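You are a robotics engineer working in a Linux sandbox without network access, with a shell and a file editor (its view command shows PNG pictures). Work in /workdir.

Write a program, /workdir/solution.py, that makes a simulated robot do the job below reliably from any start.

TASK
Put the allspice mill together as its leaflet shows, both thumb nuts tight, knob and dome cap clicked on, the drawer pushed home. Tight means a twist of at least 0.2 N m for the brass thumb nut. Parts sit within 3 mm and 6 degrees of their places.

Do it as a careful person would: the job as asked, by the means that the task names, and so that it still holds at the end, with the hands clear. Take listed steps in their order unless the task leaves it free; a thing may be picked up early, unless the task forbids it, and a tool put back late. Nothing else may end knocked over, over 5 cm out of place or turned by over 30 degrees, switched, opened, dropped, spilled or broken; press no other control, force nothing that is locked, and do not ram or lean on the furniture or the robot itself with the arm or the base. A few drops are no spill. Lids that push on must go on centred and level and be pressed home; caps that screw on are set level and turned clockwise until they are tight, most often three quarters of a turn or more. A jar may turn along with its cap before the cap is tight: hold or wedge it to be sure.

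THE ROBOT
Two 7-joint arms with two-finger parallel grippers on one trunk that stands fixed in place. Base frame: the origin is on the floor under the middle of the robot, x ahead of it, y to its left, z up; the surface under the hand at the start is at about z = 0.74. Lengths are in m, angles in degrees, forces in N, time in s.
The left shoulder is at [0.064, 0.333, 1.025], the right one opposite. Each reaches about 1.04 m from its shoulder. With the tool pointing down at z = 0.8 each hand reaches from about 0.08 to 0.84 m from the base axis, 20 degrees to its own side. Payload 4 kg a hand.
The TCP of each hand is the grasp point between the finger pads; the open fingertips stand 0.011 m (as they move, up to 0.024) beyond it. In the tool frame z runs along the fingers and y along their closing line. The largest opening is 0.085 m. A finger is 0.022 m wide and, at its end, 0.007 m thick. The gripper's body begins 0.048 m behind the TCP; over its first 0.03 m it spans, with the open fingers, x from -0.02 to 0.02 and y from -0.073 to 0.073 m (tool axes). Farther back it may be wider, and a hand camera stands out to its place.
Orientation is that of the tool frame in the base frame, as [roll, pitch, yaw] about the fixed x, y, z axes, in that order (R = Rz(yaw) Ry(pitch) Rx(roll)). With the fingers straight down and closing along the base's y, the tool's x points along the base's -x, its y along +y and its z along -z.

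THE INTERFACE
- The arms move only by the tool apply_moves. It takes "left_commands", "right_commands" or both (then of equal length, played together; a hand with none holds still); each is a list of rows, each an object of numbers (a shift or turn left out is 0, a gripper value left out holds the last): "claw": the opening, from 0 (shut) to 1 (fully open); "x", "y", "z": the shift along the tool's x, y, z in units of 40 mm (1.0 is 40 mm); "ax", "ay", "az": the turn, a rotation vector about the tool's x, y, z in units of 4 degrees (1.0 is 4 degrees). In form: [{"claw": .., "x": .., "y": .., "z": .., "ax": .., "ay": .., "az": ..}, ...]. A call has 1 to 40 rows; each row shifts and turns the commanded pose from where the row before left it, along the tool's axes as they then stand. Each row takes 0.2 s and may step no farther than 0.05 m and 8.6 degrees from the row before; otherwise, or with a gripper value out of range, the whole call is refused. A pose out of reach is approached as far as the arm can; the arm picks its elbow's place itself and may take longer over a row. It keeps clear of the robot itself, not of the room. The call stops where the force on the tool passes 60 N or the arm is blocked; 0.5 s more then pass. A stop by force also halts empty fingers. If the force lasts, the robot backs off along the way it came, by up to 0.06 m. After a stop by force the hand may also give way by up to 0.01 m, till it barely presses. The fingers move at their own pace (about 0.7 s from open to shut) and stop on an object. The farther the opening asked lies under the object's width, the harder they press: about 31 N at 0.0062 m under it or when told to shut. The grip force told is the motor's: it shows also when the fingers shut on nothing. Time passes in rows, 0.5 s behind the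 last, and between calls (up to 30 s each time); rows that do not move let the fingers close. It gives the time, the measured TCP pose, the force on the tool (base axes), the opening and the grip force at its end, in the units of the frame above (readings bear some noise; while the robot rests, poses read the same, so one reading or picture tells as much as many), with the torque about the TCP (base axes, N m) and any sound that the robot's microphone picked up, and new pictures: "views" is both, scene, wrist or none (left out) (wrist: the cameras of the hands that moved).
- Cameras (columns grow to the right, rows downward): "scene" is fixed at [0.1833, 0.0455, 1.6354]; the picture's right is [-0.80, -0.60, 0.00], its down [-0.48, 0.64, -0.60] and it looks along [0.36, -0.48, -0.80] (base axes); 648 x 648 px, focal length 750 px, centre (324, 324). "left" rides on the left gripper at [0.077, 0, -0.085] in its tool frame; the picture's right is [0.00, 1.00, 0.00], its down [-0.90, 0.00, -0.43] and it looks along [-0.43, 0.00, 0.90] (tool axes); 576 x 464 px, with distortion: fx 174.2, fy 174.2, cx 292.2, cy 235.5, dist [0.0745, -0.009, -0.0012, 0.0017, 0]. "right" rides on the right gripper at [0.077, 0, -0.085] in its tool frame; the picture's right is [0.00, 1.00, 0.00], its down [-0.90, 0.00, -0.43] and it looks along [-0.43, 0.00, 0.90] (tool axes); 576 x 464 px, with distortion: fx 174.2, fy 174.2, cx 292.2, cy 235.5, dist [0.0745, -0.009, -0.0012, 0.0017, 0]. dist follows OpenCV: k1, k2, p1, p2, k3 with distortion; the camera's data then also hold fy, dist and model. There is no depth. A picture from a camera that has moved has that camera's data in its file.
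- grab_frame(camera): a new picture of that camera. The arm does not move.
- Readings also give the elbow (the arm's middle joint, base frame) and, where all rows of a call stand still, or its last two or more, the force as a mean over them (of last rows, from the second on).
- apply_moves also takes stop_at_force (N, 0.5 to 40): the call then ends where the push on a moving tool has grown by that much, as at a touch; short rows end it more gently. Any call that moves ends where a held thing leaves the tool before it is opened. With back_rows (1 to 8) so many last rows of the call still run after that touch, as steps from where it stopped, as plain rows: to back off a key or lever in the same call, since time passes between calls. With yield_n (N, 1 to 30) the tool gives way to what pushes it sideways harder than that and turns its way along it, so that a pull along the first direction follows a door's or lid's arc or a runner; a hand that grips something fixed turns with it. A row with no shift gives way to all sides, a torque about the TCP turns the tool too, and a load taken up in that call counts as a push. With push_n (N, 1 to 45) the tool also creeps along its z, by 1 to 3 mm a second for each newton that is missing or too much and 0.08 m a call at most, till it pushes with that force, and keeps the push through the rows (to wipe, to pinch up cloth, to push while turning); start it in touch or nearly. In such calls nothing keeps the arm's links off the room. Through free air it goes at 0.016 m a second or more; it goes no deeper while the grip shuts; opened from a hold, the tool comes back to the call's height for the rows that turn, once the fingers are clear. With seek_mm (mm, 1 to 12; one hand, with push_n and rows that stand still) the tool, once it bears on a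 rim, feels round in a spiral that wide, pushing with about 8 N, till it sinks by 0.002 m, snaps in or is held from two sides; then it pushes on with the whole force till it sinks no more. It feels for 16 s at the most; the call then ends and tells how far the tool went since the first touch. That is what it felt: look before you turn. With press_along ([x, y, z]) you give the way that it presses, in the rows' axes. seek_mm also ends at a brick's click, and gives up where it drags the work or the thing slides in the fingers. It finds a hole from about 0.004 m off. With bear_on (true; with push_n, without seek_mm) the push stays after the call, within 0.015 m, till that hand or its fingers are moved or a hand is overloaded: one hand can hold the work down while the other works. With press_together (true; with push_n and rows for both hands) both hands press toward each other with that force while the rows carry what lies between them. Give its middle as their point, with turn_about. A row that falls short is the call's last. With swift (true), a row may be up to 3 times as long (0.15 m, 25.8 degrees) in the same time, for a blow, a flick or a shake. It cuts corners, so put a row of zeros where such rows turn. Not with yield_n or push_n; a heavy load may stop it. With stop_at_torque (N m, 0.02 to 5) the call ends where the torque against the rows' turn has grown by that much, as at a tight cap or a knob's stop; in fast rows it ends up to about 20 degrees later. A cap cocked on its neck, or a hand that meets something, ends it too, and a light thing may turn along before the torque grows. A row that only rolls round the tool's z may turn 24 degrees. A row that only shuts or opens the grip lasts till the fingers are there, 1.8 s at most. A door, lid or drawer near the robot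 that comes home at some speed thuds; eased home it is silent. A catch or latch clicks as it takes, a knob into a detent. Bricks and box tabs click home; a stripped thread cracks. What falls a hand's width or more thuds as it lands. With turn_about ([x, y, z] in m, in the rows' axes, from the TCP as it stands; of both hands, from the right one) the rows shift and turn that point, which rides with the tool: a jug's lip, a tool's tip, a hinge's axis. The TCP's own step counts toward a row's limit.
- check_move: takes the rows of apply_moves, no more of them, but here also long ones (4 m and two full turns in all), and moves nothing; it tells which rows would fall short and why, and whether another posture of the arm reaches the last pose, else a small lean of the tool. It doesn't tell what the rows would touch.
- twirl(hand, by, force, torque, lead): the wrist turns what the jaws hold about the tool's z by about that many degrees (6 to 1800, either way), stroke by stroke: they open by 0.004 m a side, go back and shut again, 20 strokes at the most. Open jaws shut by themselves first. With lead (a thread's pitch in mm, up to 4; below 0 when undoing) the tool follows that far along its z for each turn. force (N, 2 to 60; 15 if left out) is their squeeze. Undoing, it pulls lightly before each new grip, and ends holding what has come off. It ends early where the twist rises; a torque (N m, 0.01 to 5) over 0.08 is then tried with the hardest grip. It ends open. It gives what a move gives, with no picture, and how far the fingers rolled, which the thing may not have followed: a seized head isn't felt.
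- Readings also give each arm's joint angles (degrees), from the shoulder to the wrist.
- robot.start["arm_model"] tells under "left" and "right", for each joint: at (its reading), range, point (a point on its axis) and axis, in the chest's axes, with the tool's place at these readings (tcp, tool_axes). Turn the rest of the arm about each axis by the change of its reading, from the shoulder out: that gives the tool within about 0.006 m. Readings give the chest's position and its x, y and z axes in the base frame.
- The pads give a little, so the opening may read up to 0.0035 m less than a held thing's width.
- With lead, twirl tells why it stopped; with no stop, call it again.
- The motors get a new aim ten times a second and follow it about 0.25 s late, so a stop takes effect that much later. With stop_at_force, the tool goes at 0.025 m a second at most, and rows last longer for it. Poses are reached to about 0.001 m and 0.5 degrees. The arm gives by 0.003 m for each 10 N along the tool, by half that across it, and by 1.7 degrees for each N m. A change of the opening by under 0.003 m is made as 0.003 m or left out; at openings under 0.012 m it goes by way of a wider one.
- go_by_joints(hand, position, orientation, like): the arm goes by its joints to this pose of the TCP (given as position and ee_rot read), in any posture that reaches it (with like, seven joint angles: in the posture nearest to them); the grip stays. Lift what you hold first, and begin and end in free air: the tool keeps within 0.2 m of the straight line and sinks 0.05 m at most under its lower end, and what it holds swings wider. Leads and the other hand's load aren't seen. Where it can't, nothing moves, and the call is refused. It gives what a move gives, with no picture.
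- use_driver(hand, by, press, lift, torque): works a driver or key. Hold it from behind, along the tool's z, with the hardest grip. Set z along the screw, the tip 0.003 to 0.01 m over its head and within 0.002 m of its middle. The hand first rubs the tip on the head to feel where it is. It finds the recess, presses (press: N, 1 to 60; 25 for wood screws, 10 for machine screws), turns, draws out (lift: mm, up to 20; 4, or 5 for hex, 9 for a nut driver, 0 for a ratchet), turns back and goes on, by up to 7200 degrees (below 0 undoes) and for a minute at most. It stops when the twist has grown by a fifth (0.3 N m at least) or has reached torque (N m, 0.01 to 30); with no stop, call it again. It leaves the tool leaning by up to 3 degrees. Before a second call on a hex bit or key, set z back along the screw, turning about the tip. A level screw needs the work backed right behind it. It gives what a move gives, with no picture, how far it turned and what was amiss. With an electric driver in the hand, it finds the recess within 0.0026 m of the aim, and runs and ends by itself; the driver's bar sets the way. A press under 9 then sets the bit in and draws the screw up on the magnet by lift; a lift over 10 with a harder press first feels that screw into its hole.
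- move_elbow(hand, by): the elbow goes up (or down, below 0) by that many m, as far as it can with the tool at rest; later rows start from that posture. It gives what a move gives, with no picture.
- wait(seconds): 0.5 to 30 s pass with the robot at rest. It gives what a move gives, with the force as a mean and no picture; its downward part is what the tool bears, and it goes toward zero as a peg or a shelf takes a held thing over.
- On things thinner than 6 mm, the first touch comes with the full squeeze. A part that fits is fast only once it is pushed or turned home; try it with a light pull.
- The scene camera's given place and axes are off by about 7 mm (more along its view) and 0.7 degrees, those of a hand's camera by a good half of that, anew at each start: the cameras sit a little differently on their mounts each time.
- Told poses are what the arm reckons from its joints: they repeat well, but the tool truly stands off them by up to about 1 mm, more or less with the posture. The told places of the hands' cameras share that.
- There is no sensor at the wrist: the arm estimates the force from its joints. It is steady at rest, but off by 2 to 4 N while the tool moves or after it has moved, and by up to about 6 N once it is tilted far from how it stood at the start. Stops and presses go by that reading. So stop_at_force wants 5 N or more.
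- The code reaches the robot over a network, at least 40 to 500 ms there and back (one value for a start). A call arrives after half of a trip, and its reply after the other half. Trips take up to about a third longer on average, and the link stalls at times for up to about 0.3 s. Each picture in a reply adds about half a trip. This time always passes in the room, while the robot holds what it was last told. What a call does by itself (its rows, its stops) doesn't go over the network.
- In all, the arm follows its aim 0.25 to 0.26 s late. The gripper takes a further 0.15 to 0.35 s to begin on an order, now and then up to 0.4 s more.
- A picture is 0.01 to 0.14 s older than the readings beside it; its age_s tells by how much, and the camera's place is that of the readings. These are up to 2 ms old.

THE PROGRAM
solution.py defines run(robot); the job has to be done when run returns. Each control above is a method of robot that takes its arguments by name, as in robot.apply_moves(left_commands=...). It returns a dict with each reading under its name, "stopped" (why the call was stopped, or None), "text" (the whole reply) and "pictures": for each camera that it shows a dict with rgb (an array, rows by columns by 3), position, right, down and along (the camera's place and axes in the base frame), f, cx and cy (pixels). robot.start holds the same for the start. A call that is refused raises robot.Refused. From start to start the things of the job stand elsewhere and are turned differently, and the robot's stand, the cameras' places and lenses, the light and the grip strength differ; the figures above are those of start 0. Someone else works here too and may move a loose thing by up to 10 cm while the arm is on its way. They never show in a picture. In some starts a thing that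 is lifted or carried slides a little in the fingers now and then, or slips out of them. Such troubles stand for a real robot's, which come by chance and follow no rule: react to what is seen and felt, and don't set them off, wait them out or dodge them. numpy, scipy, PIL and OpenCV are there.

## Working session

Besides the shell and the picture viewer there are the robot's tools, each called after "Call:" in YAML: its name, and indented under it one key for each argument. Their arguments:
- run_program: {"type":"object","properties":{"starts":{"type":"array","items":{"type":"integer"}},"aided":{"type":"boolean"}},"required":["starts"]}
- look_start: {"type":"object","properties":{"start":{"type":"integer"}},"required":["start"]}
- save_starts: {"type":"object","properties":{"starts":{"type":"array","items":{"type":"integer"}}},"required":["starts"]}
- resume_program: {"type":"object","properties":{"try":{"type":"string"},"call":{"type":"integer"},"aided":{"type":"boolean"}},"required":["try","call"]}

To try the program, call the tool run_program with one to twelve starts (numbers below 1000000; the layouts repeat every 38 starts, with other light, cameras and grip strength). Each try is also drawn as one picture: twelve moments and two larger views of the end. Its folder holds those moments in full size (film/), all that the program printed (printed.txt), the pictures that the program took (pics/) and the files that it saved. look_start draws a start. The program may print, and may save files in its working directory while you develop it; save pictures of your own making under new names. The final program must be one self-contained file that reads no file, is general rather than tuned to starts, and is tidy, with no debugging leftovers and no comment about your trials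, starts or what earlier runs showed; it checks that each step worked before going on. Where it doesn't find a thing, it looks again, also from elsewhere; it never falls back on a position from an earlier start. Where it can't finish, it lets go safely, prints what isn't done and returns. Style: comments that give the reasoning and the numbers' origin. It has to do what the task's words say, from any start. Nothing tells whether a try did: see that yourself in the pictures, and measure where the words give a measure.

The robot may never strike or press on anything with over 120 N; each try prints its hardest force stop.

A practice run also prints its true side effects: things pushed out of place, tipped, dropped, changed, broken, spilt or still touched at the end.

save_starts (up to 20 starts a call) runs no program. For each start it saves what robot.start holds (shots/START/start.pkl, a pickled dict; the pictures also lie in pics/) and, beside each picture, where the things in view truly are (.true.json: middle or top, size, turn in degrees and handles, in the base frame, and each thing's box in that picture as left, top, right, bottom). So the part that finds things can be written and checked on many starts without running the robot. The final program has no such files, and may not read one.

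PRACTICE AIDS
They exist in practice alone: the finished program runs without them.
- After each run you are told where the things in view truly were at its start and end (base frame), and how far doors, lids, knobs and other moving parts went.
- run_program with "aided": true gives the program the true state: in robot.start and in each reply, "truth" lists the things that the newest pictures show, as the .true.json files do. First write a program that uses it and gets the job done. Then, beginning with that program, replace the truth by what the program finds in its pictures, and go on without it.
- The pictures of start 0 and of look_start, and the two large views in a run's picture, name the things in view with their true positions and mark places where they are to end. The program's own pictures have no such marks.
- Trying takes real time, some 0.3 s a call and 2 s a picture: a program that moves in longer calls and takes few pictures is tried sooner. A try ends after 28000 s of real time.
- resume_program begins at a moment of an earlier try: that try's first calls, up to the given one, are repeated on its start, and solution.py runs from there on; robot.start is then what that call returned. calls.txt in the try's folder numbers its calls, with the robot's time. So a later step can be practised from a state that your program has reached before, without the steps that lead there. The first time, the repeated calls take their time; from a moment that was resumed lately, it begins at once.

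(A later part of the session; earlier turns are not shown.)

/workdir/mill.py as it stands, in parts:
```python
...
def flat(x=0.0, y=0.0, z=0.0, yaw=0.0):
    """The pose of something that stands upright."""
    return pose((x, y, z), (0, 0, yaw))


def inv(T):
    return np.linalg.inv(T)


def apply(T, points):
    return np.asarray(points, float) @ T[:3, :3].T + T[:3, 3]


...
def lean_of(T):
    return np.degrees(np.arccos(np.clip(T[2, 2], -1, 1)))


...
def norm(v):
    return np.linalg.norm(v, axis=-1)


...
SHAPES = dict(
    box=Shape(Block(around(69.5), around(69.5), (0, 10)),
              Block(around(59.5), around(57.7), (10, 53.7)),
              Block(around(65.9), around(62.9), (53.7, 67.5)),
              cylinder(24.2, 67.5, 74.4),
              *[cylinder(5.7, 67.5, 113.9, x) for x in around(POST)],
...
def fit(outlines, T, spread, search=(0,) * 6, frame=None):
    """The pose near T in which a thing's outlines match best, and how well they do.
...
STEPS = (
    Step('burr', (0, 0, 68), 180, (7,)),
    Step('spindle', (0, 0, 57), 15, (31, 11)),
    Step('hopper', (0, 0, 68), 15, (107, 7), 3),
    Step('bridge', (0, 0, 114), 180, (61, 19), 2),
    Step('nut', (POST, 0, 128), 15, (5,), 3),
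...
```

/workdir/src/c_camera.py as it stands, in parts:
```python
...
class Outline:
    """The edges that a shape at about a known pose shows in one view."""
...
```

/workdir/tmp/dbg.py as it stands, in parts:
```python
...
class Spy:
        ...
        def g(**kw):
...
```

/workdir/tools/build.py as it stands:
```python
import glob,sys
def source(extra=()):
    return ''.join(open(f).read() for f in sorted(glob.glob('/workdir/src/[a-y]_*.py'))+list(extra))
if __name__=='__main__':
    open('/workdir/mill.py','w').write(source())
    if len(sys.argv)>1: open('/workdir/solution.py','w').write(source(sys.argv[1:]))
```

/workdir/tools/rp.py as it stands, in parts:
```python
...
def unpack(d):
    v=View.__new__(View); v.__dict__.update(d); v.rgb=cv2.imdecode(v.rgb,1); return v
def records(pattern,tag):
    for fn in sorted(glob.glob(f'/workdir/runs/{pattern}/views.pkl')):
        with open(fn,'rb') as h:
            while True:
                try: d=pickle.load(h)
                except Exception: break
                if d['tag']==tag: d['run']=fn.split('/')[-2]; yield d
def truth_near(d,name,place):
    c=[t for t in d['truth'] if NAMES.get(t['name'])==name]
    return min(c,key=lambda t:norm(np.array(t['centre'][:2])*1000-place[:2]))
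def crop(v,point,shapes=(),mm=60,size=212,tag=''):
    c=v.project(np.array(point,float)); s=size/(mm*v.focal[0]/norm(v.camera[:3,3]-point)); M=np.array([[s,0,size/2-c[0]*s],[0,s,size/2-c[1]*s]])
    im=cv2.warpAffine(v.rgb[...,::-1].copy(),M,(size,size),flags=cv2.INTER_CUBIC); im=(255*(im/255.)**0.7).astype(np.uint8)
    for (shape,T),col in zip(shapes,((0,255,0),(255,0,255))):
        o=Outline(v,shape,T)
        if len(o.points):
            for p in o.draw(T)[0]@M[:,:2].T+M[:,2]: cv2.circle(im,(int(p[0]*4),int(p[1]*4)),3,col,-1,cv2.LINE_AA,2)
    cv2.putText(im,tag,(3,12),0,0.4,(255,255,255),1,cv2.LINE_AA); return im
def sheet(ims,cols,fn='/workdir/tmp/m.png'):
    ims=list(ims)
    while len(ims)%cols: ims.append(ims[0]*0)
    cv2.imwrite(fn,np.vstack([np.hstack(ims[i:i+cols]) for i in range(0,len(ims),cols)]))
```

```bash
cd /workdir && cat src/d_fit.py tools/rp.py tools/lt.py; cat tmp/n5.py; cat tmp/ed1.py
```

```text
def refine(sights, x, spread, reaches=(2, 1.5, 1.5, 1.25)):
    """Shift the numbers x until the drawn edges lie on the pictures' edges.

    `sights` are (picture, weight, draw) with draw(x) giving pixels and a second set of pixels a little farther
    along each edge. `spread` tells how far each number is likely to lie from zero."""
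    x = np.array(x, float)
    for reach in reaches:
        rows, misses, weights = [], [], []
        for rgb, weight, draw in sights:
            uv, farther = draw(x)
            normals = (farther - uv)[:, ::-1] * (1, -1) / np.maximum(norm(farther - uv), 1e-9)[:, None]
            miss, clear = nearest_edges(rgb, uv, normals, reach)
            rows.append(np.array([np.sum((draw(x + d)[0] - uv) * normals, axis=1) / 0.01
                                  for d in np.eye(len(x)) * 0.01]).T)
            misses.append(miss)
            weights.append(weight * clear)
        J, miss, weight = np.vstack(rows), np.concatenate(misses), np.concatenate(weights)
        prior, step = (0.5 / np.asarray(spread, float)) ** 2, np.zeros(len(x))
        for tolerance in (1.0, 0.5, 0.35, 0.35):  # pixels; edges that miss by more count less and less
            w = weight / (1 + ((miss - J @ step) / tolerance) ** 2)
            step = np.linalg.solve(J.T @ (J * w[:, None]) + np.diag(prior), J.T @ (w * miss) - prior * x)
        x += step
    return x


def agreement(field, uv, normals):
    """Mean match (-1 to 1) of the edge field with edges at these pixels; uv may hold many tries in its rows."""
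    doubled = np.stack([normals[..., 0] ** 2 - normals[..., 1] ** 2, 2 * normals[..., 0] * normals[..., 1]], -1)
    return np.mean(np.sum(sample(field, uv) * doubled, axis=-1), axis=-1)


def grid(*spans):
    """All combinations of values from (half range, step) pairs."""
    return np.array(list(itertools.product(*[np.arange(-(n := int(half / step)), n + 1) * step for half, step in spans])))


def match(outlines, T, shifts=np.zeros((1, 3))):
    """The outlines' mean score for each shift; near and free views count most."""
    shares = [o.share / o.scale ** 2 for o in outlines]
    return np.average([o.score(T, shifts) for o in outlines], axis=0, weights=shares)


def displaced(T, frame, x):
    """T, shifted along and turned about the axes of a frame."""
    return frame @ pose(x[:3], x[3:]) @ inv(frame) @ T


def scan(outlines, T, frame, search, step):
    """Try out shifts and turns of T as far as the six numbers of `search` say. Gives the best match and its numbers."""
    turn_step = np.degrees(1.5 * step / norm(apply(inv(frame) @ T, outlines[0].points)).max())
    shifts, best = grid(*[(half, step) for half in search[:3]]), (-1.0, None)
    for turn in grid(*[(half, turn_step) for half in search[3:]]):
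        scores = match(outlines, displaced(T, frame, np.r_[0, 0, 0, turn]), shifts @ frame[:3, :3].T)
        if scores.max() > best[0]:
            best = scores.max(), np.r_[shifts[scores.argmax()], turn]
    return best


def fit(outlines, T, spread, search=(0,) * 6, frame=None):
    """The pose near T in which a thing's outlines match best, and how well they do.

    `spread` tells how far the thing is likely to be shifted along and turned about the axes of `frame` (its own,
    if none is given); 0 holds it fast. `search` tells how far each of the six is tried out first."""
    outlines = [o for o in outlines if len(o.points) >= 8]
    if not outlines:
        return T, 0.0
    frame, spread = T if frame is None else frame, np.array(spread, float)
    start = scan(outlines, T, frame, search, min(o.scale for o in outlines))[1]
    free = np.eye(6)[:, spread > 0]
    sights = [(o.view.rgb, 1.0, lambda x, o=o: o.draw(displaced(T, frame, free @ x))) for o in outlines]
    found = displaced(T, frame, free @ refine(sights, start @ free, spread @ free))
    return found, float(match(outlines, found)[0])


def fit_upright(outlines, T, reach, turn=0.0):
    """`fit` for a thing that stands at a known height, within `reach` of T and turned by up to `turn`."""
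    return fit(outlines, T, (reach + 1, reach + 1, 0, 0, 0, 2 * turn), (reach, reach, 0, 0, 0, turn))


def finger_edges():
    """Edges of the open pads and of the palm's notch, in the tool frame: the camera's own calibration target."""
    edges = []
    for s in (-1, 1):
        y = s * 42.55
        edges += [line((-10.57, y, -24), (-10.57, y, 6), 1.2), line((-7, y, 10.88), (7, y, 10.88), 1.0),
                  line((8.72, y + s, 10.88), (8.72, y + 6 * s, 10.88), 0.6),
                  line((11, y + 1.54 * s, -24), (11, y + 1.54 * s, 6), 1.5),
                  line((11, y + 2 * s, -26.28), (11, y + 7 * s, -26.28), 0.6),
                  line((9.84, 9 * s, -48.16), (9.84, 14.5 * s, -48.16), 0.4),
                  line((9.84, 1.5 * s, -49.89), (9.84, 6.5 * s, -48.55), 0.5)]
    return np.vstack(edges)


def mount_of(x):
    return TOLD_MOUNT @ pose(x[:3], x[3:6])


MOUNT_SPREAD = (3, 3, 6, 0.3, 0.3, 0.3)  # mm and degrees, from the stated tolerance of the camera's mount


def finger_sight(views):
    """The open fingers as a sight for `refine`, and the camera's offset that they give by themselves."""
    view, edges = views[0], finger_edges()
    # The fingers stand still while the room passes behind them, so the brighter values make a clean background.
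    rgb = np.sort([v.rgb for v in views], axis=0)[3 * len(views) // 4]

    def draw(x):
        back = inv(mount_of(x))
        return [view.pixels(apply(back, edges[:, :3] + along * edges[:, 3:])) for along in (0, 0.1)]

    field, x = edge_field(rgb), np.zeros(6)
    for blur, spans in ((2.0, [(10, 1), (10, 1), (22, 1.5)]), (0.7, [(2, 0.4), (2, 0.4), (3, 0.5)])):
        uv, farther = draw(x)
        normals = (farther - uv)[:, ::-1] * (1, -1) / norm(farther - uv)[:, None]
        points, shifts = apply(inv(mount_of(x)), edges[::2, :3]), grid(*spans)
        soft = cv2.GaussianBlur(field, None, blur)
        scores = np.concatenate([agreement(soft, view.pixels(points - part[:, None]), normals[::2])
                                 for part in np.array_split(shifts, 20)])
        x[:3] += shifts[scores.argmax()]
    sight = rgb, 3.0, draw
    return sight, refine([sight], x, MOUNT_SPREAD)


def calibrate(views, box_views, B):
    """The camera's mount and the box's pose, from the open fingers and from the box as seen from several sides."""
    fingers, x = finger_sight(views)
    x = np.r_[x, np.zeros(4)]

    def box_at(x):
        return B @ flat(*x[6:])

    sights = [(view.rgb, 0.3, lambda x, o=Outline(view, SHAPES['box'], B): o.draw(box_at(x), mount_of(x)))
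              for view in box_views]
    x = refine([fingers, *sights], x, (*MOUNT_SPREAD, 5, 5, 1.5, 3), (3, 2, 1.5, 1.5, 1.25))
    return mount_of(x), box_at(x)
# replay the pictures of an unaided run
import sys,glob,json,pickle,os; sys.path.insert(0,'/workdir')
from mill import *
import mill
np.set_printoptions(precision=2,suppress=True,linewidth=200)
def numbers(f): return sorted(int(p.split('/')[-1].split('_')[0]) for p in glob.glob(f'/workdir/runs/{f}/pics/*_right.png'))
def load(f,n,width=85,mount=TOLD_MOUNT):
    p=f'/workdir/runs/{f}/pics/{n:03d}_right'; j=json.load(open(p+'.json')); j['rgb']=cv2.imread(p+'.png')[...,::-1].copy(); return View(j,width,mount)
class R:
    class Refused(Exception): pass
    start=pickle.load(open('/workdir/shots/8/start.pkl','rb'))
def job(f):
    j=Job(R()); ns=iter(numbers(f)[1:]); j.look_from=lambda T:load(f,next(ns),85,j.hand.mount); j.survey(); return j
def put(j,count):
    for step in STEPS[len(j.placed):count]:
        p=next(p for p in j.loose if p.name==step.name); j.loose.remove(p); j.placed.append(p); p.T=j.box.T@flat(*step.place)
def lie(name,T): return f"mid {apply(T,SHAPES[name].middle).round(1)} lean {lean_of(T):.0f}"
NAMES={'walnut mill box':'box','ring burr':'burr','burr spindle':'spindle','copper hopper':'hopper','iron bridge':'bridge','brass bush':'bush','red grind ring':'ring','steel crank':'crank','catch drawer':'drawer','brass thumb nut':'nut','black dome cap':'cap','walnut crank knob':'knob'}
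def unpack(d):
    v=View.__new__(View); v.__dict__.update(d); v.rgb=cv2.imdecode(v.rgb,1); return v
def records(pattern,tag):
    for fn in sorted(glob.glob(f'/workdir/runs/{pattern}/views.pkl')):
        with open(fn,'rb') as h:
            while True:
                try: d=pickle.load(h)
                except Exception: break
                if d['tag']==tag: d['run']=fn.split('/')[-2]; yield d
def truth_near(d,name,place):
    c=[t for t in d['truth'] if NAMES.get(t['name'])==name]
    return min(c,key=lambda t:norm(np.array(t['centre'][:2])*1000-place[:2]))
def crop(v,point,shapes=(),mm=60,size=212,tag=''):
    c=v.project(np.array(point,float)); s=size/(mm*v.focal[0]/norm(v.camera[:3,3]-point)); M=np.array([[s,0,size/2-c[0]*s],[0,s,size/2-c[1]*s]])
    im=cv2.warpAffine(v.rgb[...,::-1].copy(),M,(size,size),flags=cv2.INTER_CUBIC); im=(255*(im/255.)**0.7).astype(np.uint8)
    for (shape,T),col in zip(shapes,((0,255,0),(255,0,255))):
        o=Outline(v,shape,T)
        if len(o.points):
            for p in o.draw(T)[0]@M[:,:2].T+M[:,2]: cv2.circle(im,(int(p[0]*4),int(p[1]*4)),3,col,-1,cv2.LINE_AA,2)
    cv2.putText(im,tag,(3,12),0,0.4,(255,255,255),1,cv2.LINE_AA); return im
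def sheet(ims,cols,fn='/workdir/tmp/m.png'):
    ims=list(ims)
    while len(ims)%cols: ims.append(ims[0]*0)
    cv2.imwrite(fn,np.vstack([np.hstack(ims[i:i+cols]) for i in range(0,len(ims),cols)]))
# lt.py folder t0 t1 [flags: j=joints, t=torque, n=no calls]: compact log between two clock times
import sys,re
f,t0,t1=sys.argv[1],float(sys.argv[2]),float(sys.argv[3]); fl=sys.argv[4] if len(sys.argv)>4 else ''
for l in open(f'/workdir/runs/{f}/log.txt'):
    m=re.match(r'\s*(#\d+ )?(\d+\.?\d*) ',l)
    if not m or not t0<=float(m[2])<=t1 or (m[1] and 'n' in fl) or "['heard" in l or 'STATE' in l: continue
    l=re.sub(r'\s+',' ',l.strip()).replace('apply_moves ','').replace("'",'').replace(', ',',').replace('[ ','[').replace('{views: wrist}','').replace('{}','').replace('stop_at_force: ','sf').replace('; the commanded pose is now the measured one','')
    if 'j' not in fl: l=re.sub(r' J \[.*?\]','',l)
    if 't' not in fl: l=re.sub(r' T \[.*?\]','',l)
    print(re.sub(r' +',' ',l)[:260])
__name__='x'; exec(open('tmp/n3.py').read())
import time
RR=pickle.load(open('tmp/exam0.pkl','rb'))+pickle.load(open('tmp/exam1.pkl','rb'))
part,names=int(sys.argv[1]),sys.argv[2:]; k=0
for i,d in enumerate(RR):
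    name=d['name']
    if name not in names or verdict(d,None)=='stale': continue
    k+=1
    if k%2!=part: continue
    shape=SHAPES[name]; vs=[unpack(v) for v in d['view']]
    own=d.get('own') or [False]*len(d['parts']); place=apply(d['guess'],shape.middle)
    known=[(SHAPES[n],T) for (n,T,pl,h),o in zip(d['parts'],own) if not o and not (n==name and norm(apply(T,shape.middle)[:2]-place[:2])<25)]
    b=Bench(None); b.table=d['table']; b.stand=d['stand']; b.box=Part('box',d['parts'][0][1]); b.placed=[Part(n,T) for n,T,pl,h in d['parts'] if pl]
    long=name in LONG; t0=time.process_time()
    me,T=locate([without_known(v,known) for v in vs],name,place[:2],b.floors(place[:2],10+50*long),16+8*long,known)
    t=truth_near(d,name,place)
    print(i,name,verdict(d,T),f"m {me:.2f} lean {lean_of(T):.0f}/{t['tilt']} err {norm(mid(name,T)-np.array(t['centre'])*1000):.1f} cpu {time.process_time()-t0:.0f}",flush=True)
def _p(fn): return fn if '/' in fn else f'/workdir/src/{fn}.py'
def sub(fn, old, new):
    fn=_p(fn); s=open(fn).read()
    assert s.count(old)==1, (fn, s.count(old), old)
    open(fn,'w').write(s.replace(old,new))
def cut(fn, start, end, new):
    fn=_p(fn); s=open(fn).read(); a=s.index(start); b=s.index(end,a) if end else len(s)
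    open(fn,'w').write(s[:a]+new+s[b:])
```

```bash
cd /workdir && cp -r src tmp/src_ctx10_a && python3 tools/build.py && export OMP_NUM_THREADS=1 OPENBLAS_NUM_THREADS=1 && cat > tmp/f1.py <<'E'
exec(open('tools/rp.py').read())
for d in records('029_*','examine'):
    B=d['parts'][0][1]; g=inv(B)@d['guess']; name=d['name']
    seats=[s for s in STEPS if s.name==name and norm(g[:3,3]-s.place)<3]
    if not seats: continue
    step=seats[0]; vs=[unpack(v) for v in d['view']]
    others=[(SHAPES[n],T) for n,T,pl,h in d['parts'] if pl or n=='box']
    T0=B@flat(*step.place)
    out=[Outline(v,SHAPES[name],T0,others) for v in vs]
    T,m=fit(out,T0,(3,3,4,0,0,0),(2,2,8,0,0,0))
    t=truth_near(d,name,T0[:3,3])
    print(d['run'],round(d['clock']),name,'m %.2f'%m,(inv(T0)@T)[:3,3].round(1),'locate %.2f'%d['found'][0],'| truth',(apply(inv(B),np.array(t['centre'])*1000)-np.add(step.place,SHAPES[name].middle)).round(1),t['tilt'],[len(o.points) for o in out])
E
python3 tmp/f1.py; cat src/c_camera.py | sed -n 60,160p
```

```text
029_start20 405 nut m 0.84 [-0.2 -0.2 -0.5] locate 0.47 | truth [0.4 0.5 0.1] 0 [108, 102, 109]
029_start20 433 nut m 0.26 [ 2.3 -2.  -9.7] locate 0.35 | truth [-10.4 -17.5 -53.9] 90 [109, 102, 108]
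029_start21 127 spindle m 0.07 [-1.5 -2.2 -5.5] locate 0.13 | truth [ 0.4 19.5  1.8] 22 [170, 168, 168]
029_start22 364 nut m 0.29 [ 2.1  0.3 -8.7] locate 0.52 | truth [-21.6  -3.5  -5.5] 0 [109, 104, 109]
029_start22 699 bush m 0.71 [ 1.  -0.1  0.3] locate 0.33 | truth [1.1 0.3 0.7] 0 [75, 70, 71]
029_start22 755 ring m 0.76 [0.8 0.3 0.2] locate 0.35 | truth [1.  1.4 0.4] 0 [123, 118, 118]
029_start22 774 ring m 0.74 [ 0.6  0.6 -0.1] locate 0.35 | truth [1.  1.4 0.4] 0 [123, 118, 118]
029_start23 361 bridge m 0.70 [-0.2  0.3 -0.2] locate 0.33 | truth [-0.6  0.2 -0.3] 0 [307, 282, 307]
029_start24 114 burr m 0.79 [-0.1 -0.  -0.2] locate 0.25 | truth [-0.6 -0.5  0.3] 0 [224, 215, 218]
029_start25 210 burr m 0.35 [ 0.8 -1.6 -7. ] locate 0.12 | truth [ 27.8 -75.6 -56.2] 61 [218, 215, 216]
029_start27 125 spindle m 0.07 [-1.4 -1.8 -2.1] locate 0.20 | truth [-44.5   9.  -35.4] 113 [163, 163, 161]
029_start28 150 spindle m 0.02 [ 0.4 -1.4 -2.3] locate 0.18 | truth [-159.9   15.7  -91.6] 76 [163, 165, 165]
029_start35 387 bridge m 0.68 [-0.7 -0.2  0.2] locate 0.34 | truth [-1.3 -0.5  0.8] 0 [248, 297, 321]
029_start37 612 nut m 0.32 [ -0.1   0.2 -10.4] locate 0.18 | truth [ 159.1  -18.2 -127.8] 0 [109, 104, 109]
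        """Where points that are given in the camera's frame show in the picture."""
        x, y = np.moveaxis(points[..., :2] / np.maximum(points[..., 2:], 1), -1, 0)
        k1, k2, p1, p2, _ = self.dist
        r2 = np.minimum(x * x + y * y, 6)  # 6 lies beyond the picture's corners
        gain = 1 + k1 * r2 + k2 * r2 * r2
        return np.stack([x * gain + 2 * p1 * x * y + p2 * (r2 + 2 * x * x),
                         y * gain + p1 * (r2 + 2 * y * y) + 2 * p2 * x * y], -1) * self.focal + self.centre

    def project(self, points):
        return self.pixels(apply(inv(self.camera), points))

    def field(self):
        return edge_field(self.rgb)

    def free(self):
        """1 where the picture shows the room, 0 on the gripper and along the border."""
        mask = np.zeros(self.rgb.shape[:2], np.uint8)
        mask[4:-4, 4:-4] = 1
        for block in gripper_blocks(self.width):
            hull = cv2.convexHull(self.pixels(apply(inv(self.mount), block.corners())).astype(np.int32))
            cv2.fillConvexPoly(mask, hull, 0)
        return cv2.erode(mask, np.ones((5, 5), np.uint8))


def sample(image, uv, how=cv2.INTER_LINEAR):
    """The image's values at a table of pixel places."""
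    return cv2.remap(image, uv.astype(np.float32), None, how)


# Brightness and two colour differences. Hue counts more than in plain RGB, as steel is about as bright as the wood.
CHANNELS = np.array([[1 / 3, 1 / 3, 1 / 3], [1, 0, -1], [0.5, -1, 0.5]])


def edge_field(rgb):
    """Per pixel a complex number: its angle is twice the edge normal's, its size goes to 1 at clear edges.

    Contrast is taken as a ratio, so shade and sun count alike; wood grain stays well under the 0.05 a pixel
    at which the size is one half."""
    level = cv2.transform(np.log(rgb.astype(np.float32) + 25), CHANNELS)
    gx, gy = (cv2.Scharr(level, cv2.CV_32F, dx, 1 - dx, scale=1 / 32) for dx in (1, 0))
    xx, yy, xy = (cv2.transform(p, np.ones((1, 3))) for p in (gx * gx, gy * gy, gx * gy))
    return np.dstack([xx - yy, 2 * xy]) / (xx + yy + 0.05 ** 2)[..., None]


# ---------------------------------------------------------------------------
# Fitting shapes to the edges in pictures
# ---------------------------------------------------------------------------

def hidden(points, eye, things):
    """Which of the points lie behind one of the things, which are pairs of a shape and a pose."""
    behind = np.zeros(len(points), bool)
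    for shape, T in things:
        behind |= shape.hides(apply(inv(T), points), apply(inv(T), eye))
    return behind


class Outline:
    """The edges that a shape at about a known pose shows in one view."""

    def __init__(self, view, shape, T, hidden_by=(), held=False):
        self.view = view
        eye = view.camera[:3, 3]
        self.scale = (inv(view.camera) @ T)[2, 3] / view.focal[0]  # mm a pixel
        self.spacing = max(1.5 * self.scale, 0.8)
        e = shape.edges(apply(inv(T), eye), self.spacing)
        points = apply(T, e[:, :3])
        shows = ~hidden(points, eye, hidden_by)
        free = np.ones(view.rgb.shape[:2], np.uint8) if held else view.free
        if len(e):
            shows &= sample(free, view.project(points)[None], cv2.INTER_NEAREST)[0] > 0
        self.points, self.along = e[shows, :3], e[shows, 3:]
        self.share = shows.mean() if len(e) else 0.0

    def draw(self, T, mount=None):
        """The points' pixels with the shape at T, and pixels a little farther along each edge."""
        seen = inv(self.view.camera if mount is None else self.view.tool @ mount) @ T
        return [self.view.pixels(apply(seen, self.points + along * self.along)) for along in (0, 0.1)]

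    def score(self, T, shifts=np.zeros((1, 3))):
        """How well the picture's edges agree with the shape at T, for each of these shifts."""
        uv, farther = self.draw(T)
        normals = (farther - uv)[:, ::-1] * (1, -1) / np.maximum(norm(farther - uv), 1e-9)[:, None]
        some = slice(None, None, 1 + len(uv) // 150)
        points = apply(inv(self.view.camera) @ T, self.points[some])
        return agreement(self.view.field, self.view.pixels(points + (shifts @ self.view.camera[:3, :3])[:, None]), normals[some])


def nearest_edges(rgb, uv, normals, reach):
    """How far along each normal the best edge lies (pixels), and how clear it is (0 to 1)."""
    steps = np.arange(-reach - 0.75, reach + 0.8, 0.25)
    profile = sample(rgb.astype(np.float32), uv[:, None] + steps[:, None] * normals[:, None], cv2.INTER_CUBIC)
    slope = norm((profile[:, 4:] - profile[:, :-4]) @ CHANNELS.T)
    left, middle, right, steps = slope[:, :-2], slope[:, 1:-1], slope[:, 2:], steps[3:-3]
    peaks = np.where((middle > left) & (middle >= right), middle, 0)
    best = np.argmax(peaks / (1 + (2 * steps / reach) ** 2), axis=1)
    left, middle, right, peak = (a[np.arange(len(uv)), best] for a in (left, middle, right, peaks))
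    between = (right - left) / np.maximum(2 * (2 * middle - left - right), 1e-6)
    contrast = peak / (profile[np.arange(len(uv)), best + 3].mean(axis=1) + 25)
    return steps[best] + 0.25 * np.clip(between, -1, 1), contrast ** 2 / (contrast ** 2 + 0.06 ** 2)
```

```bash
cd /workdir && cat runs/02[4689]_start*/log.txt | grep -E '^[0-9]+ part ' | awk '{k=$3" "$4; n[k]++; a[k]=a[k]" "$6} END{for(k in a) print k, n[k], a[k]}' | python3 -c "
import sys,numpy as np
for l in sorted(sys.stdin):
    p=l.split(); v=np.sort([float(x) for x in p[3:]]); print(p[0],p[1],len(v),v[:6],'median',np.median(v))
"; grep -h -E "TROUBLE|DROP|searched|DONE" runs/029_start28/log.txt | cut -c1-200
```

```text
bridge 1 91 [0.53 0.53 0.55 0.55 0.56 0.59] median 0.67
burr 1 29 [0.69 0.69 0.69 0.71 0.73 0.73] median 0.76
bush 1 17 [0.71 0.72 0.74 0.75 0.75 0.75] median 0.77
crank 1 95 [0.42 0.49 0.5  0.54 0.54 0.54] median 0.67
crank 3 17 [0.58 0.59 0.59 0.59 0.6  0.61] median 0.61
hopper 1 22 [0.67 0.72 0.73 0.73 0.74 0.76] median 0.79
knob 1 11 [0.44 0.58 0.6  0.62 0.65 0.69] median 0.69
knob 3 2 [0.63 0.68] median 0.655
nut 1 36 [0.74 0.74 0.75 0.76 0.76 0.76] median 0.82
nut 2 36 [0.72 0.74 0.75 0.75 0.75 0.77] median 0.8
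ring 1 17 [0.44 0.68 0.68 0.71 0.71 0.71] median 0.73
spindle 1 27 [0.15 0.31 0.32 0.36 0.36 0.36] median 0.43
spindle 3 1 [-0.03] median -0.03
140 TROUBLE the spindle didn't stay in its place
259 searched spindle True truth [ 695. -191.  764.] foot 733 yaw 40.0 tilt 76 in box frame [([-160.0, 16.0, 24.0], 76)]
351 DROP bridge row 7 from (box frame) [-108.  -17.  168.]
354 TROUBLE the bridge slipped out of the fingers
441 searched bridge True truth [ 656. -194.  762.] foot 747 yaw -92.0 tilt 10 in box frame [([-152.0, -23.0, 22.0], 10)]
493 DROP nut row 9 from (box frame) [189. -65.  32.]
496 TROUBLE the nut slipped out of the fingers
574 searched nut True truth [ 557. -535.  747.] foot 740 yaw -95.0 tilt 0 in box frame [([226.0, 28.0, 7.0], 0), ([200.0, -73.0, 7.0], 0)]
852 searched nut True truth [ 681. -644.  747.] foot 740 yaw -70.0 tilt 0 in box frame [([290.0, 65.0, 7.0], 0), ([51.0, -0.0, 129.0], 0)]
1064 DROP bush row 13 from (box frame) [-53. -26. 172.]
1068 TROUBLE the bush slipped out of the fingers
1142 searched bush True truth [ 606. -248.  750.] foot 740 yaw -48.0 tilt 90 in box frame [([-91.0, -65.0, 10.0], 90)]
1168 TROUBLE the bush wasn't gripped
1193 TROUBLE the bush wasn't gripped
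1222 TROUBLE the bush wasn't gripped
1243 TROUBLE the bush wasn't gripped
1272 TROUBLE the bush wasn't gripped
1355 TROUBLE the bush wasn't gripped
1513 DROP crank row 10 from (box frame) [ 76.  16. 150.]
1516 TROUBLE the crank slipped out of the fingers
1617 searched crank True truth [ 630. -460.  747.] foot 735 yaw -98.0 tilt 176 in box frame [([116.0, -11.0, 7.0], 176)]
1927 DROP drawer row 0 from (box frame) [   0. -118.   13.]
2090 TROUBLE the drawer doesn't go into its place
    j.prepare(); j.assemble(); P('DONE'); print('DONE',j.hand.reply['clock']); j.withdraw()
```

```bash
cd /workdir && python3 tools/lt.py 029_start28 100 141; echo; python3 tools/lt.py 029_start28 1140 1170
```

```text
#32 101.0 n=4 {sf6} -> [657.5 -346.2 839.8] [179.6,0.6,82.0] F [2.1,-0.7,2.0] w 0.04 22.5
101 sink burr True calls 3 off (box frame) [-0. 0.6 -0.2] F [2.1 -0.7 2. ]
#33 102.3 n=1 claw=53 -> [656.9 -346. 838.5] [179.6,0.7,82.0] F [1.8,-0.64,1.81] w 0.0533 0.1
#34 103.4 n=2 -> [656.1 -345.7 879.4] [179.6,0.6,82.0] F [1.1,1.1,-0.6] w 0.0533 0.1
103 box q 0.68 [-0.29 -0.26] -0.06
103 part burr 1 q 0.69 [-0.2 0.5 68. 0. 0. 180. ] truth [658. -347. 818.] foot 808 yaw -98.0 tilt 0 box yaw -98.2
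#35 110.4 n=29 claw=21 -> [709.4 -162.3 892.7] [179.8,-0.1,-104.8] F [1.3,-0.1,0.5] w 0.0212 0.1
110 spot spindle True merit 0.37 moved [-0.26 0.14] 0.0 tool yaw 75 tilt -0
#36 113.5 n=11 {sf6} -> [709.5 -162.6 853.3] [179.8,-0.1,-104.8] F [1.0,-1.4,2.2] w 0.0212 0.1
#37 115.2 n=5 {sf6} -> [709.3 -162.2 839.1] [-179.9,0.0,-105.1] F [0.5,0.6,2.0] w 0.0212 0.0
#38 116.6 n=1 claw=0 -> [709.3 -162.3 839.2] [-179.9,0.1,-105.2] F [0.52,0.65,2.27] w 0.0079 24.0
#39 120.6 n=16 -> [656.7 -347. 947.9] [179.9,-0.2,-98.3] F [0.9,-0.6,-0.1] w 0.0058 23.9
121 hold spindle 1 kept [0.5 0. 0.4] slid [-1.3 2. -10.8] gain 0.05 w 5.8 yaw 82 tilt -0 TRUE [-37.7 0. 16. ] tilt 50 (thought 0) SLID
121 box q 0.69 [0.33 0.06] 0.15
#40 121.8 n=1 -> [656.6 -346.2 933.8] [-179.9,1.0,-98.4] F [1.7,2.1,1.3] w 0.0058 24.3
#41 123.1 n=3 {sf6} -> [657.1 -346.8 926. ] [-179.7,0.3,-98.4] F [1.8,1.0,3.0] w 0.0058 23.4
#42 125.0 n=6 {sf6} -> [656.6 -347.2 905.4] [179.6,0.5,-98.0] F [0.5,-1.5,3.7] w 0.0058 23.7
#43 126.7 n=5 {sf6} -> [656.6 -346.1 889.5] [-180.0,0.3,-98.4] F [0.8,-0.9,2.5] w 0.0058 24.2
127 sink spindle True calls 4 off (box frame) [-0.1 -0.1 -1.7] F [0.8 -0.9 2.5]
#44 128.0 n=1 claw=21 -> [656.7 -346.1 888.3] [-180.0,0.2,-98.4] F [0.93,-0.7,0.73] w 0.0209 0.2 heard: thud
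#45 129.0 n=2 -> [656.5 -346.3 928. ] [-180.0,0.2,-98.5] F [0.0,0.8,-0.1] w 0.0209 0.0
129 box q 0.69 [0.08 -0.21] 0.04
129 part spindle 1 q 0.15 [-0. 0. 57. 0. 0. 105.] truth [695. -191. 764.] foot 733 yaw 40.0 tilt 76 box yaw -98.0
#46 130.9 n=5 claw=85 -> [653.4 -366.5 989.8] [-179.9,0.2,-101.2] F [1.24,0.18,0.48] w 0.085 0.0
#47 135.3 n=18 claw=85 -> [677.2 -347.5 989.9] [-180.0,0.1,-1.1] F [-0.38,-0.51,-0.31] w 0.085 0.2
#48 139.8 n=18 claw=85 -> [654.2 -326.9 990.1] [179.9,0.2,98.8] F [1.0,-1.54,-0.36] w 0.085 0.0
140 part spindle 3 q -0.03 [-0. 0. 57. 0. 0. 105.] truth [695. -191. 764.] foot 733 yaw 40.0 tilt 76 box yaw -98.0
140 TROUBLE the spindle didnt stay in its place

#367 1142.3 n=19 claw=85 -> [588.6 -203.1 802.7] [179.9,-0.1,108.6] F [1.0,-0.5,1.8] w 0.0853 0.0
1142 locate bush 3 [605. -251.] [740.] merit 0.52 mid [606.5 -248.7 749.3] lean 88 axis -137 yaw 46 cpu 0.8
1142 examine bush True rest 1 truth [606. -248. 750.] foot 740 yaw -48.0 tilt 90
1142 searched bush True truth [606. -248. 750.] foot 740 yaw -48.0 tilt 90 in box frame [([-91.0,-65.0,10.0],90)]
1142 plan bush cost 36.7 pick [599. -255. 767.] [43. 25.] put [523. -164. 763.] [169. -55.] cpu 0.2
1142 plan bush {turning: False} cost 0.7 pick [602. -249. 767.] [-47. 10.] put [540. -163. 766.] [-161. 10.] cpu 0.3
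#368 1147.5 n=8 claw=32 -> [601.9 -249.2 820.3] [179.9,9.9,132.6] F [-0.5,0.1,1.1] w 0.0324 0.0
#369 1151.1 n=11 {sf6} -> [601.9 -248.9 782.7] [179.8,10.0,132.6] F [0.0,-0.5,1.5] w 0.0324 0.1
#370 1153.0 n=5 {sf6} -> [602. -248.4 772.9] [-179.6,10.1,132.7] F [0.5,-0.4,3.0] w 0.0324 0.2 stopped in row 5: the force on the tool changed by as much as was asked; the commanded pose now lies on the rows line,as far along as the tool got
#371 1154.4 n=3 {sf6} -> [601.8 -248.1 772.8] [-179.6,10.1,132.7] F [0.0,-0.4,2.4] w 0.0324 0.2 stopped in row 3: the force on the tool changed by as much as was asked; the commanded pose now lies on the rows line,as far along as the tool got
#372 1155.3 n=1 claw=32 -> [601.7 -248.2 772.8] [-179.7,10.0,132.7] F [0.05,-0.5,2.05] w 0.0324 0.0
#373 1156.4 n=2 -> [601.2 -249. 827.8] [-179.7,10.0,132.8] F [-0.1,-0.3,-0.1] w 0.0324 0.0
#374 1158.9 n=8 claw=85 -> [602.9 -239.4 846.2] [179.8,-0.1,109.1] F [0.7,-0.1,0.5] w 0.0853 0.0
#375 1163.3 n=18 claw=85 -> [548. -258.6 817.7] [-179.9,0.4,9.0] F [0.9,-0.7,0.9] w 0.0853 0.0
#376 1167.8 n=18 claw=85 -> [607.9 -188.1 803.4] [-179.7,-0.3,-91.1] F [-0.4,-0.3,0.4] w 0.0853 0.0
1168 locate bush 3 [606. -249.] [740.] merit 0.54 mid [606.2 -248.6 749.6] lean 89 axis -138 yaw 41 cpu 0.9
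1168 examine bush True rest 1 truth [606. -248. 750.] foot 740 yaw -48.0 tilt 90
1168 TROUBLE the bush wasnt gripped
1168 plan bush cost 35.9 pick [599. -255. 767.] [42. 25.] put [523. -164. 763.] [169. -55.] cpu 0.2
1168 plan bush {turning: False} cost 1.0 pick [599. -246. 767.] [132. -20.] put [534. -173. 766.] [-161. -20.] cpu 0.3
```

```bash
cd /workdir && export OMP_NUM_THREADS=1 OPENBLAS_NUM_THREADS=1 && cat > tmp/f2.py <<'E'
exec(open('tools/rp.py').read())
ims=[]
for run,name,k in (('029_start21','spindle',0),('029_start27','spindle',0),('029_start25','burr',1),('029_start33','bridge',0)):
    ds=[d for d in records(run,'examine') if d['name']==name]
    print(run,[(round(d['clock']),round(d['found'][0],2),apply(inv(d['parts'][0][1])@d['found'][1],SHAPES[name].middle).round().tolist(),round(lean_of(d['found'][1]))) for d in ds][:14])
    d=ds[k]; t=truth_near(d,name,d['guess'][:3,3]); c=np.array(t['centre'])*1000
    print('  truth',apply(inv(d['parts'][0][1]),c).round(),t['tilt'])
    ims+=[crop(unpack(v),c,(),170,330,run) for v in d['view']]
sheet(ims,3)
E
python3 tmp/f2.py
```

```text
029_start21 [(127, 0.13, [1.0, -33.0, 83.0], 109), (234, np.float64(0.35), [216.0, 263.0, 24.0], 108), (266, np.float64(0.31), [217.0, 248.0, 18.0], 99), (300, np.float64(0.31), [216.0, 247.0, 16.0], 88), (334, np.float64(0.31), [217.0, 246.0, 15.0], 90), (368, np.float64(0.3), [217.0, 247.0, 16.0], 88), (402, np.float64(0.31), [217.0, 246.0, 16.0], 91), (488, np.float64(0.31), [217.0, 246.0, 16.0], 91), (522, np.float64(0.3), [218.0, 249.0, 21.0], 99), (557, np.float64(0.33), [218.0, 247.0, 18.0], 104), (596, np.float64(0.3), [218.0, 247.0, 16.0], 90)]
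  truth [  0.  20. 118.] 22
029_start27 [(125, 0.2, [-34.0, 19.0, 100.0], 45), (235, np.float64(0.34), [-177.0, 23.0, 16.0], 99), (277, np.float64(0.31), [-161.0, 29.0, 17.0], 103), (310, np.float64(0.3), [-157.0, 31.0, 9.0], 96), (341, np.float64(0.31), [-161.0, 29.0, 15.0], 90), (378, np.float64(0.33), [-157.0, 30.0, 13.0], 92), (411, np.float64(0.31), [-170.0, 26.0, 16.0], 102), (498, np.float64(0.31), [-199.0, 15.0, 15.0], 87), (548, np.float64(0.33), [-182.0, 25.0, 26.0], 113), (578, np.float64(0.33), [-173.0, 25.0, 16.0], 101), (617, np.float64(0.31), [-178.0, 22.0, 25.0], 112)]
  truth [-45.   9.  81.] 113
029_start25 [(210, 0.12, [2.0, 2.0, 77.0], 0), (292, np.float64(0.17), [86.0, -9.0, 20.0], 90), (305, np.float64(0.17), [90.0, -17.0, 19.0], 90), (320, np.float64(0.21), [26.0, -87.0, 20.0], 90), (471, np.float64(0.17), [85.0, -10.0, 19.0], 90), (484, np.float64(0.18), [85.0, -10.0, 19.0], 90), (498, np.float64(0.26), [67.0, 37.0, 20.0], 90), (655, np.float64(0.17), [91.0, -23.0, 20.0], 90), (668, np.float64(0.19), [89.0, -16.0, 20.0], 90), (683, np.float64(0.29), [67.0, 35.0, 19.0], 90), (706, np.float64(0.29), [66.0, 37.0, 20.0], 90), (730, np.float64(0.32), [65.0, 33.0, 20.0], 90), (751, np.float64(0.31), [84.0, 11.0, 20.0], 90), (856, np.float64(0.24), [85.0, -16.0, 20.0], 90)]
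  truth [ 28. -76.  22.] 61
029_start33 [(263, np.float64(0.77), [223.0, -276.0, 4.0], 1)]
  truth [ 223. -276.    4.] 0
```

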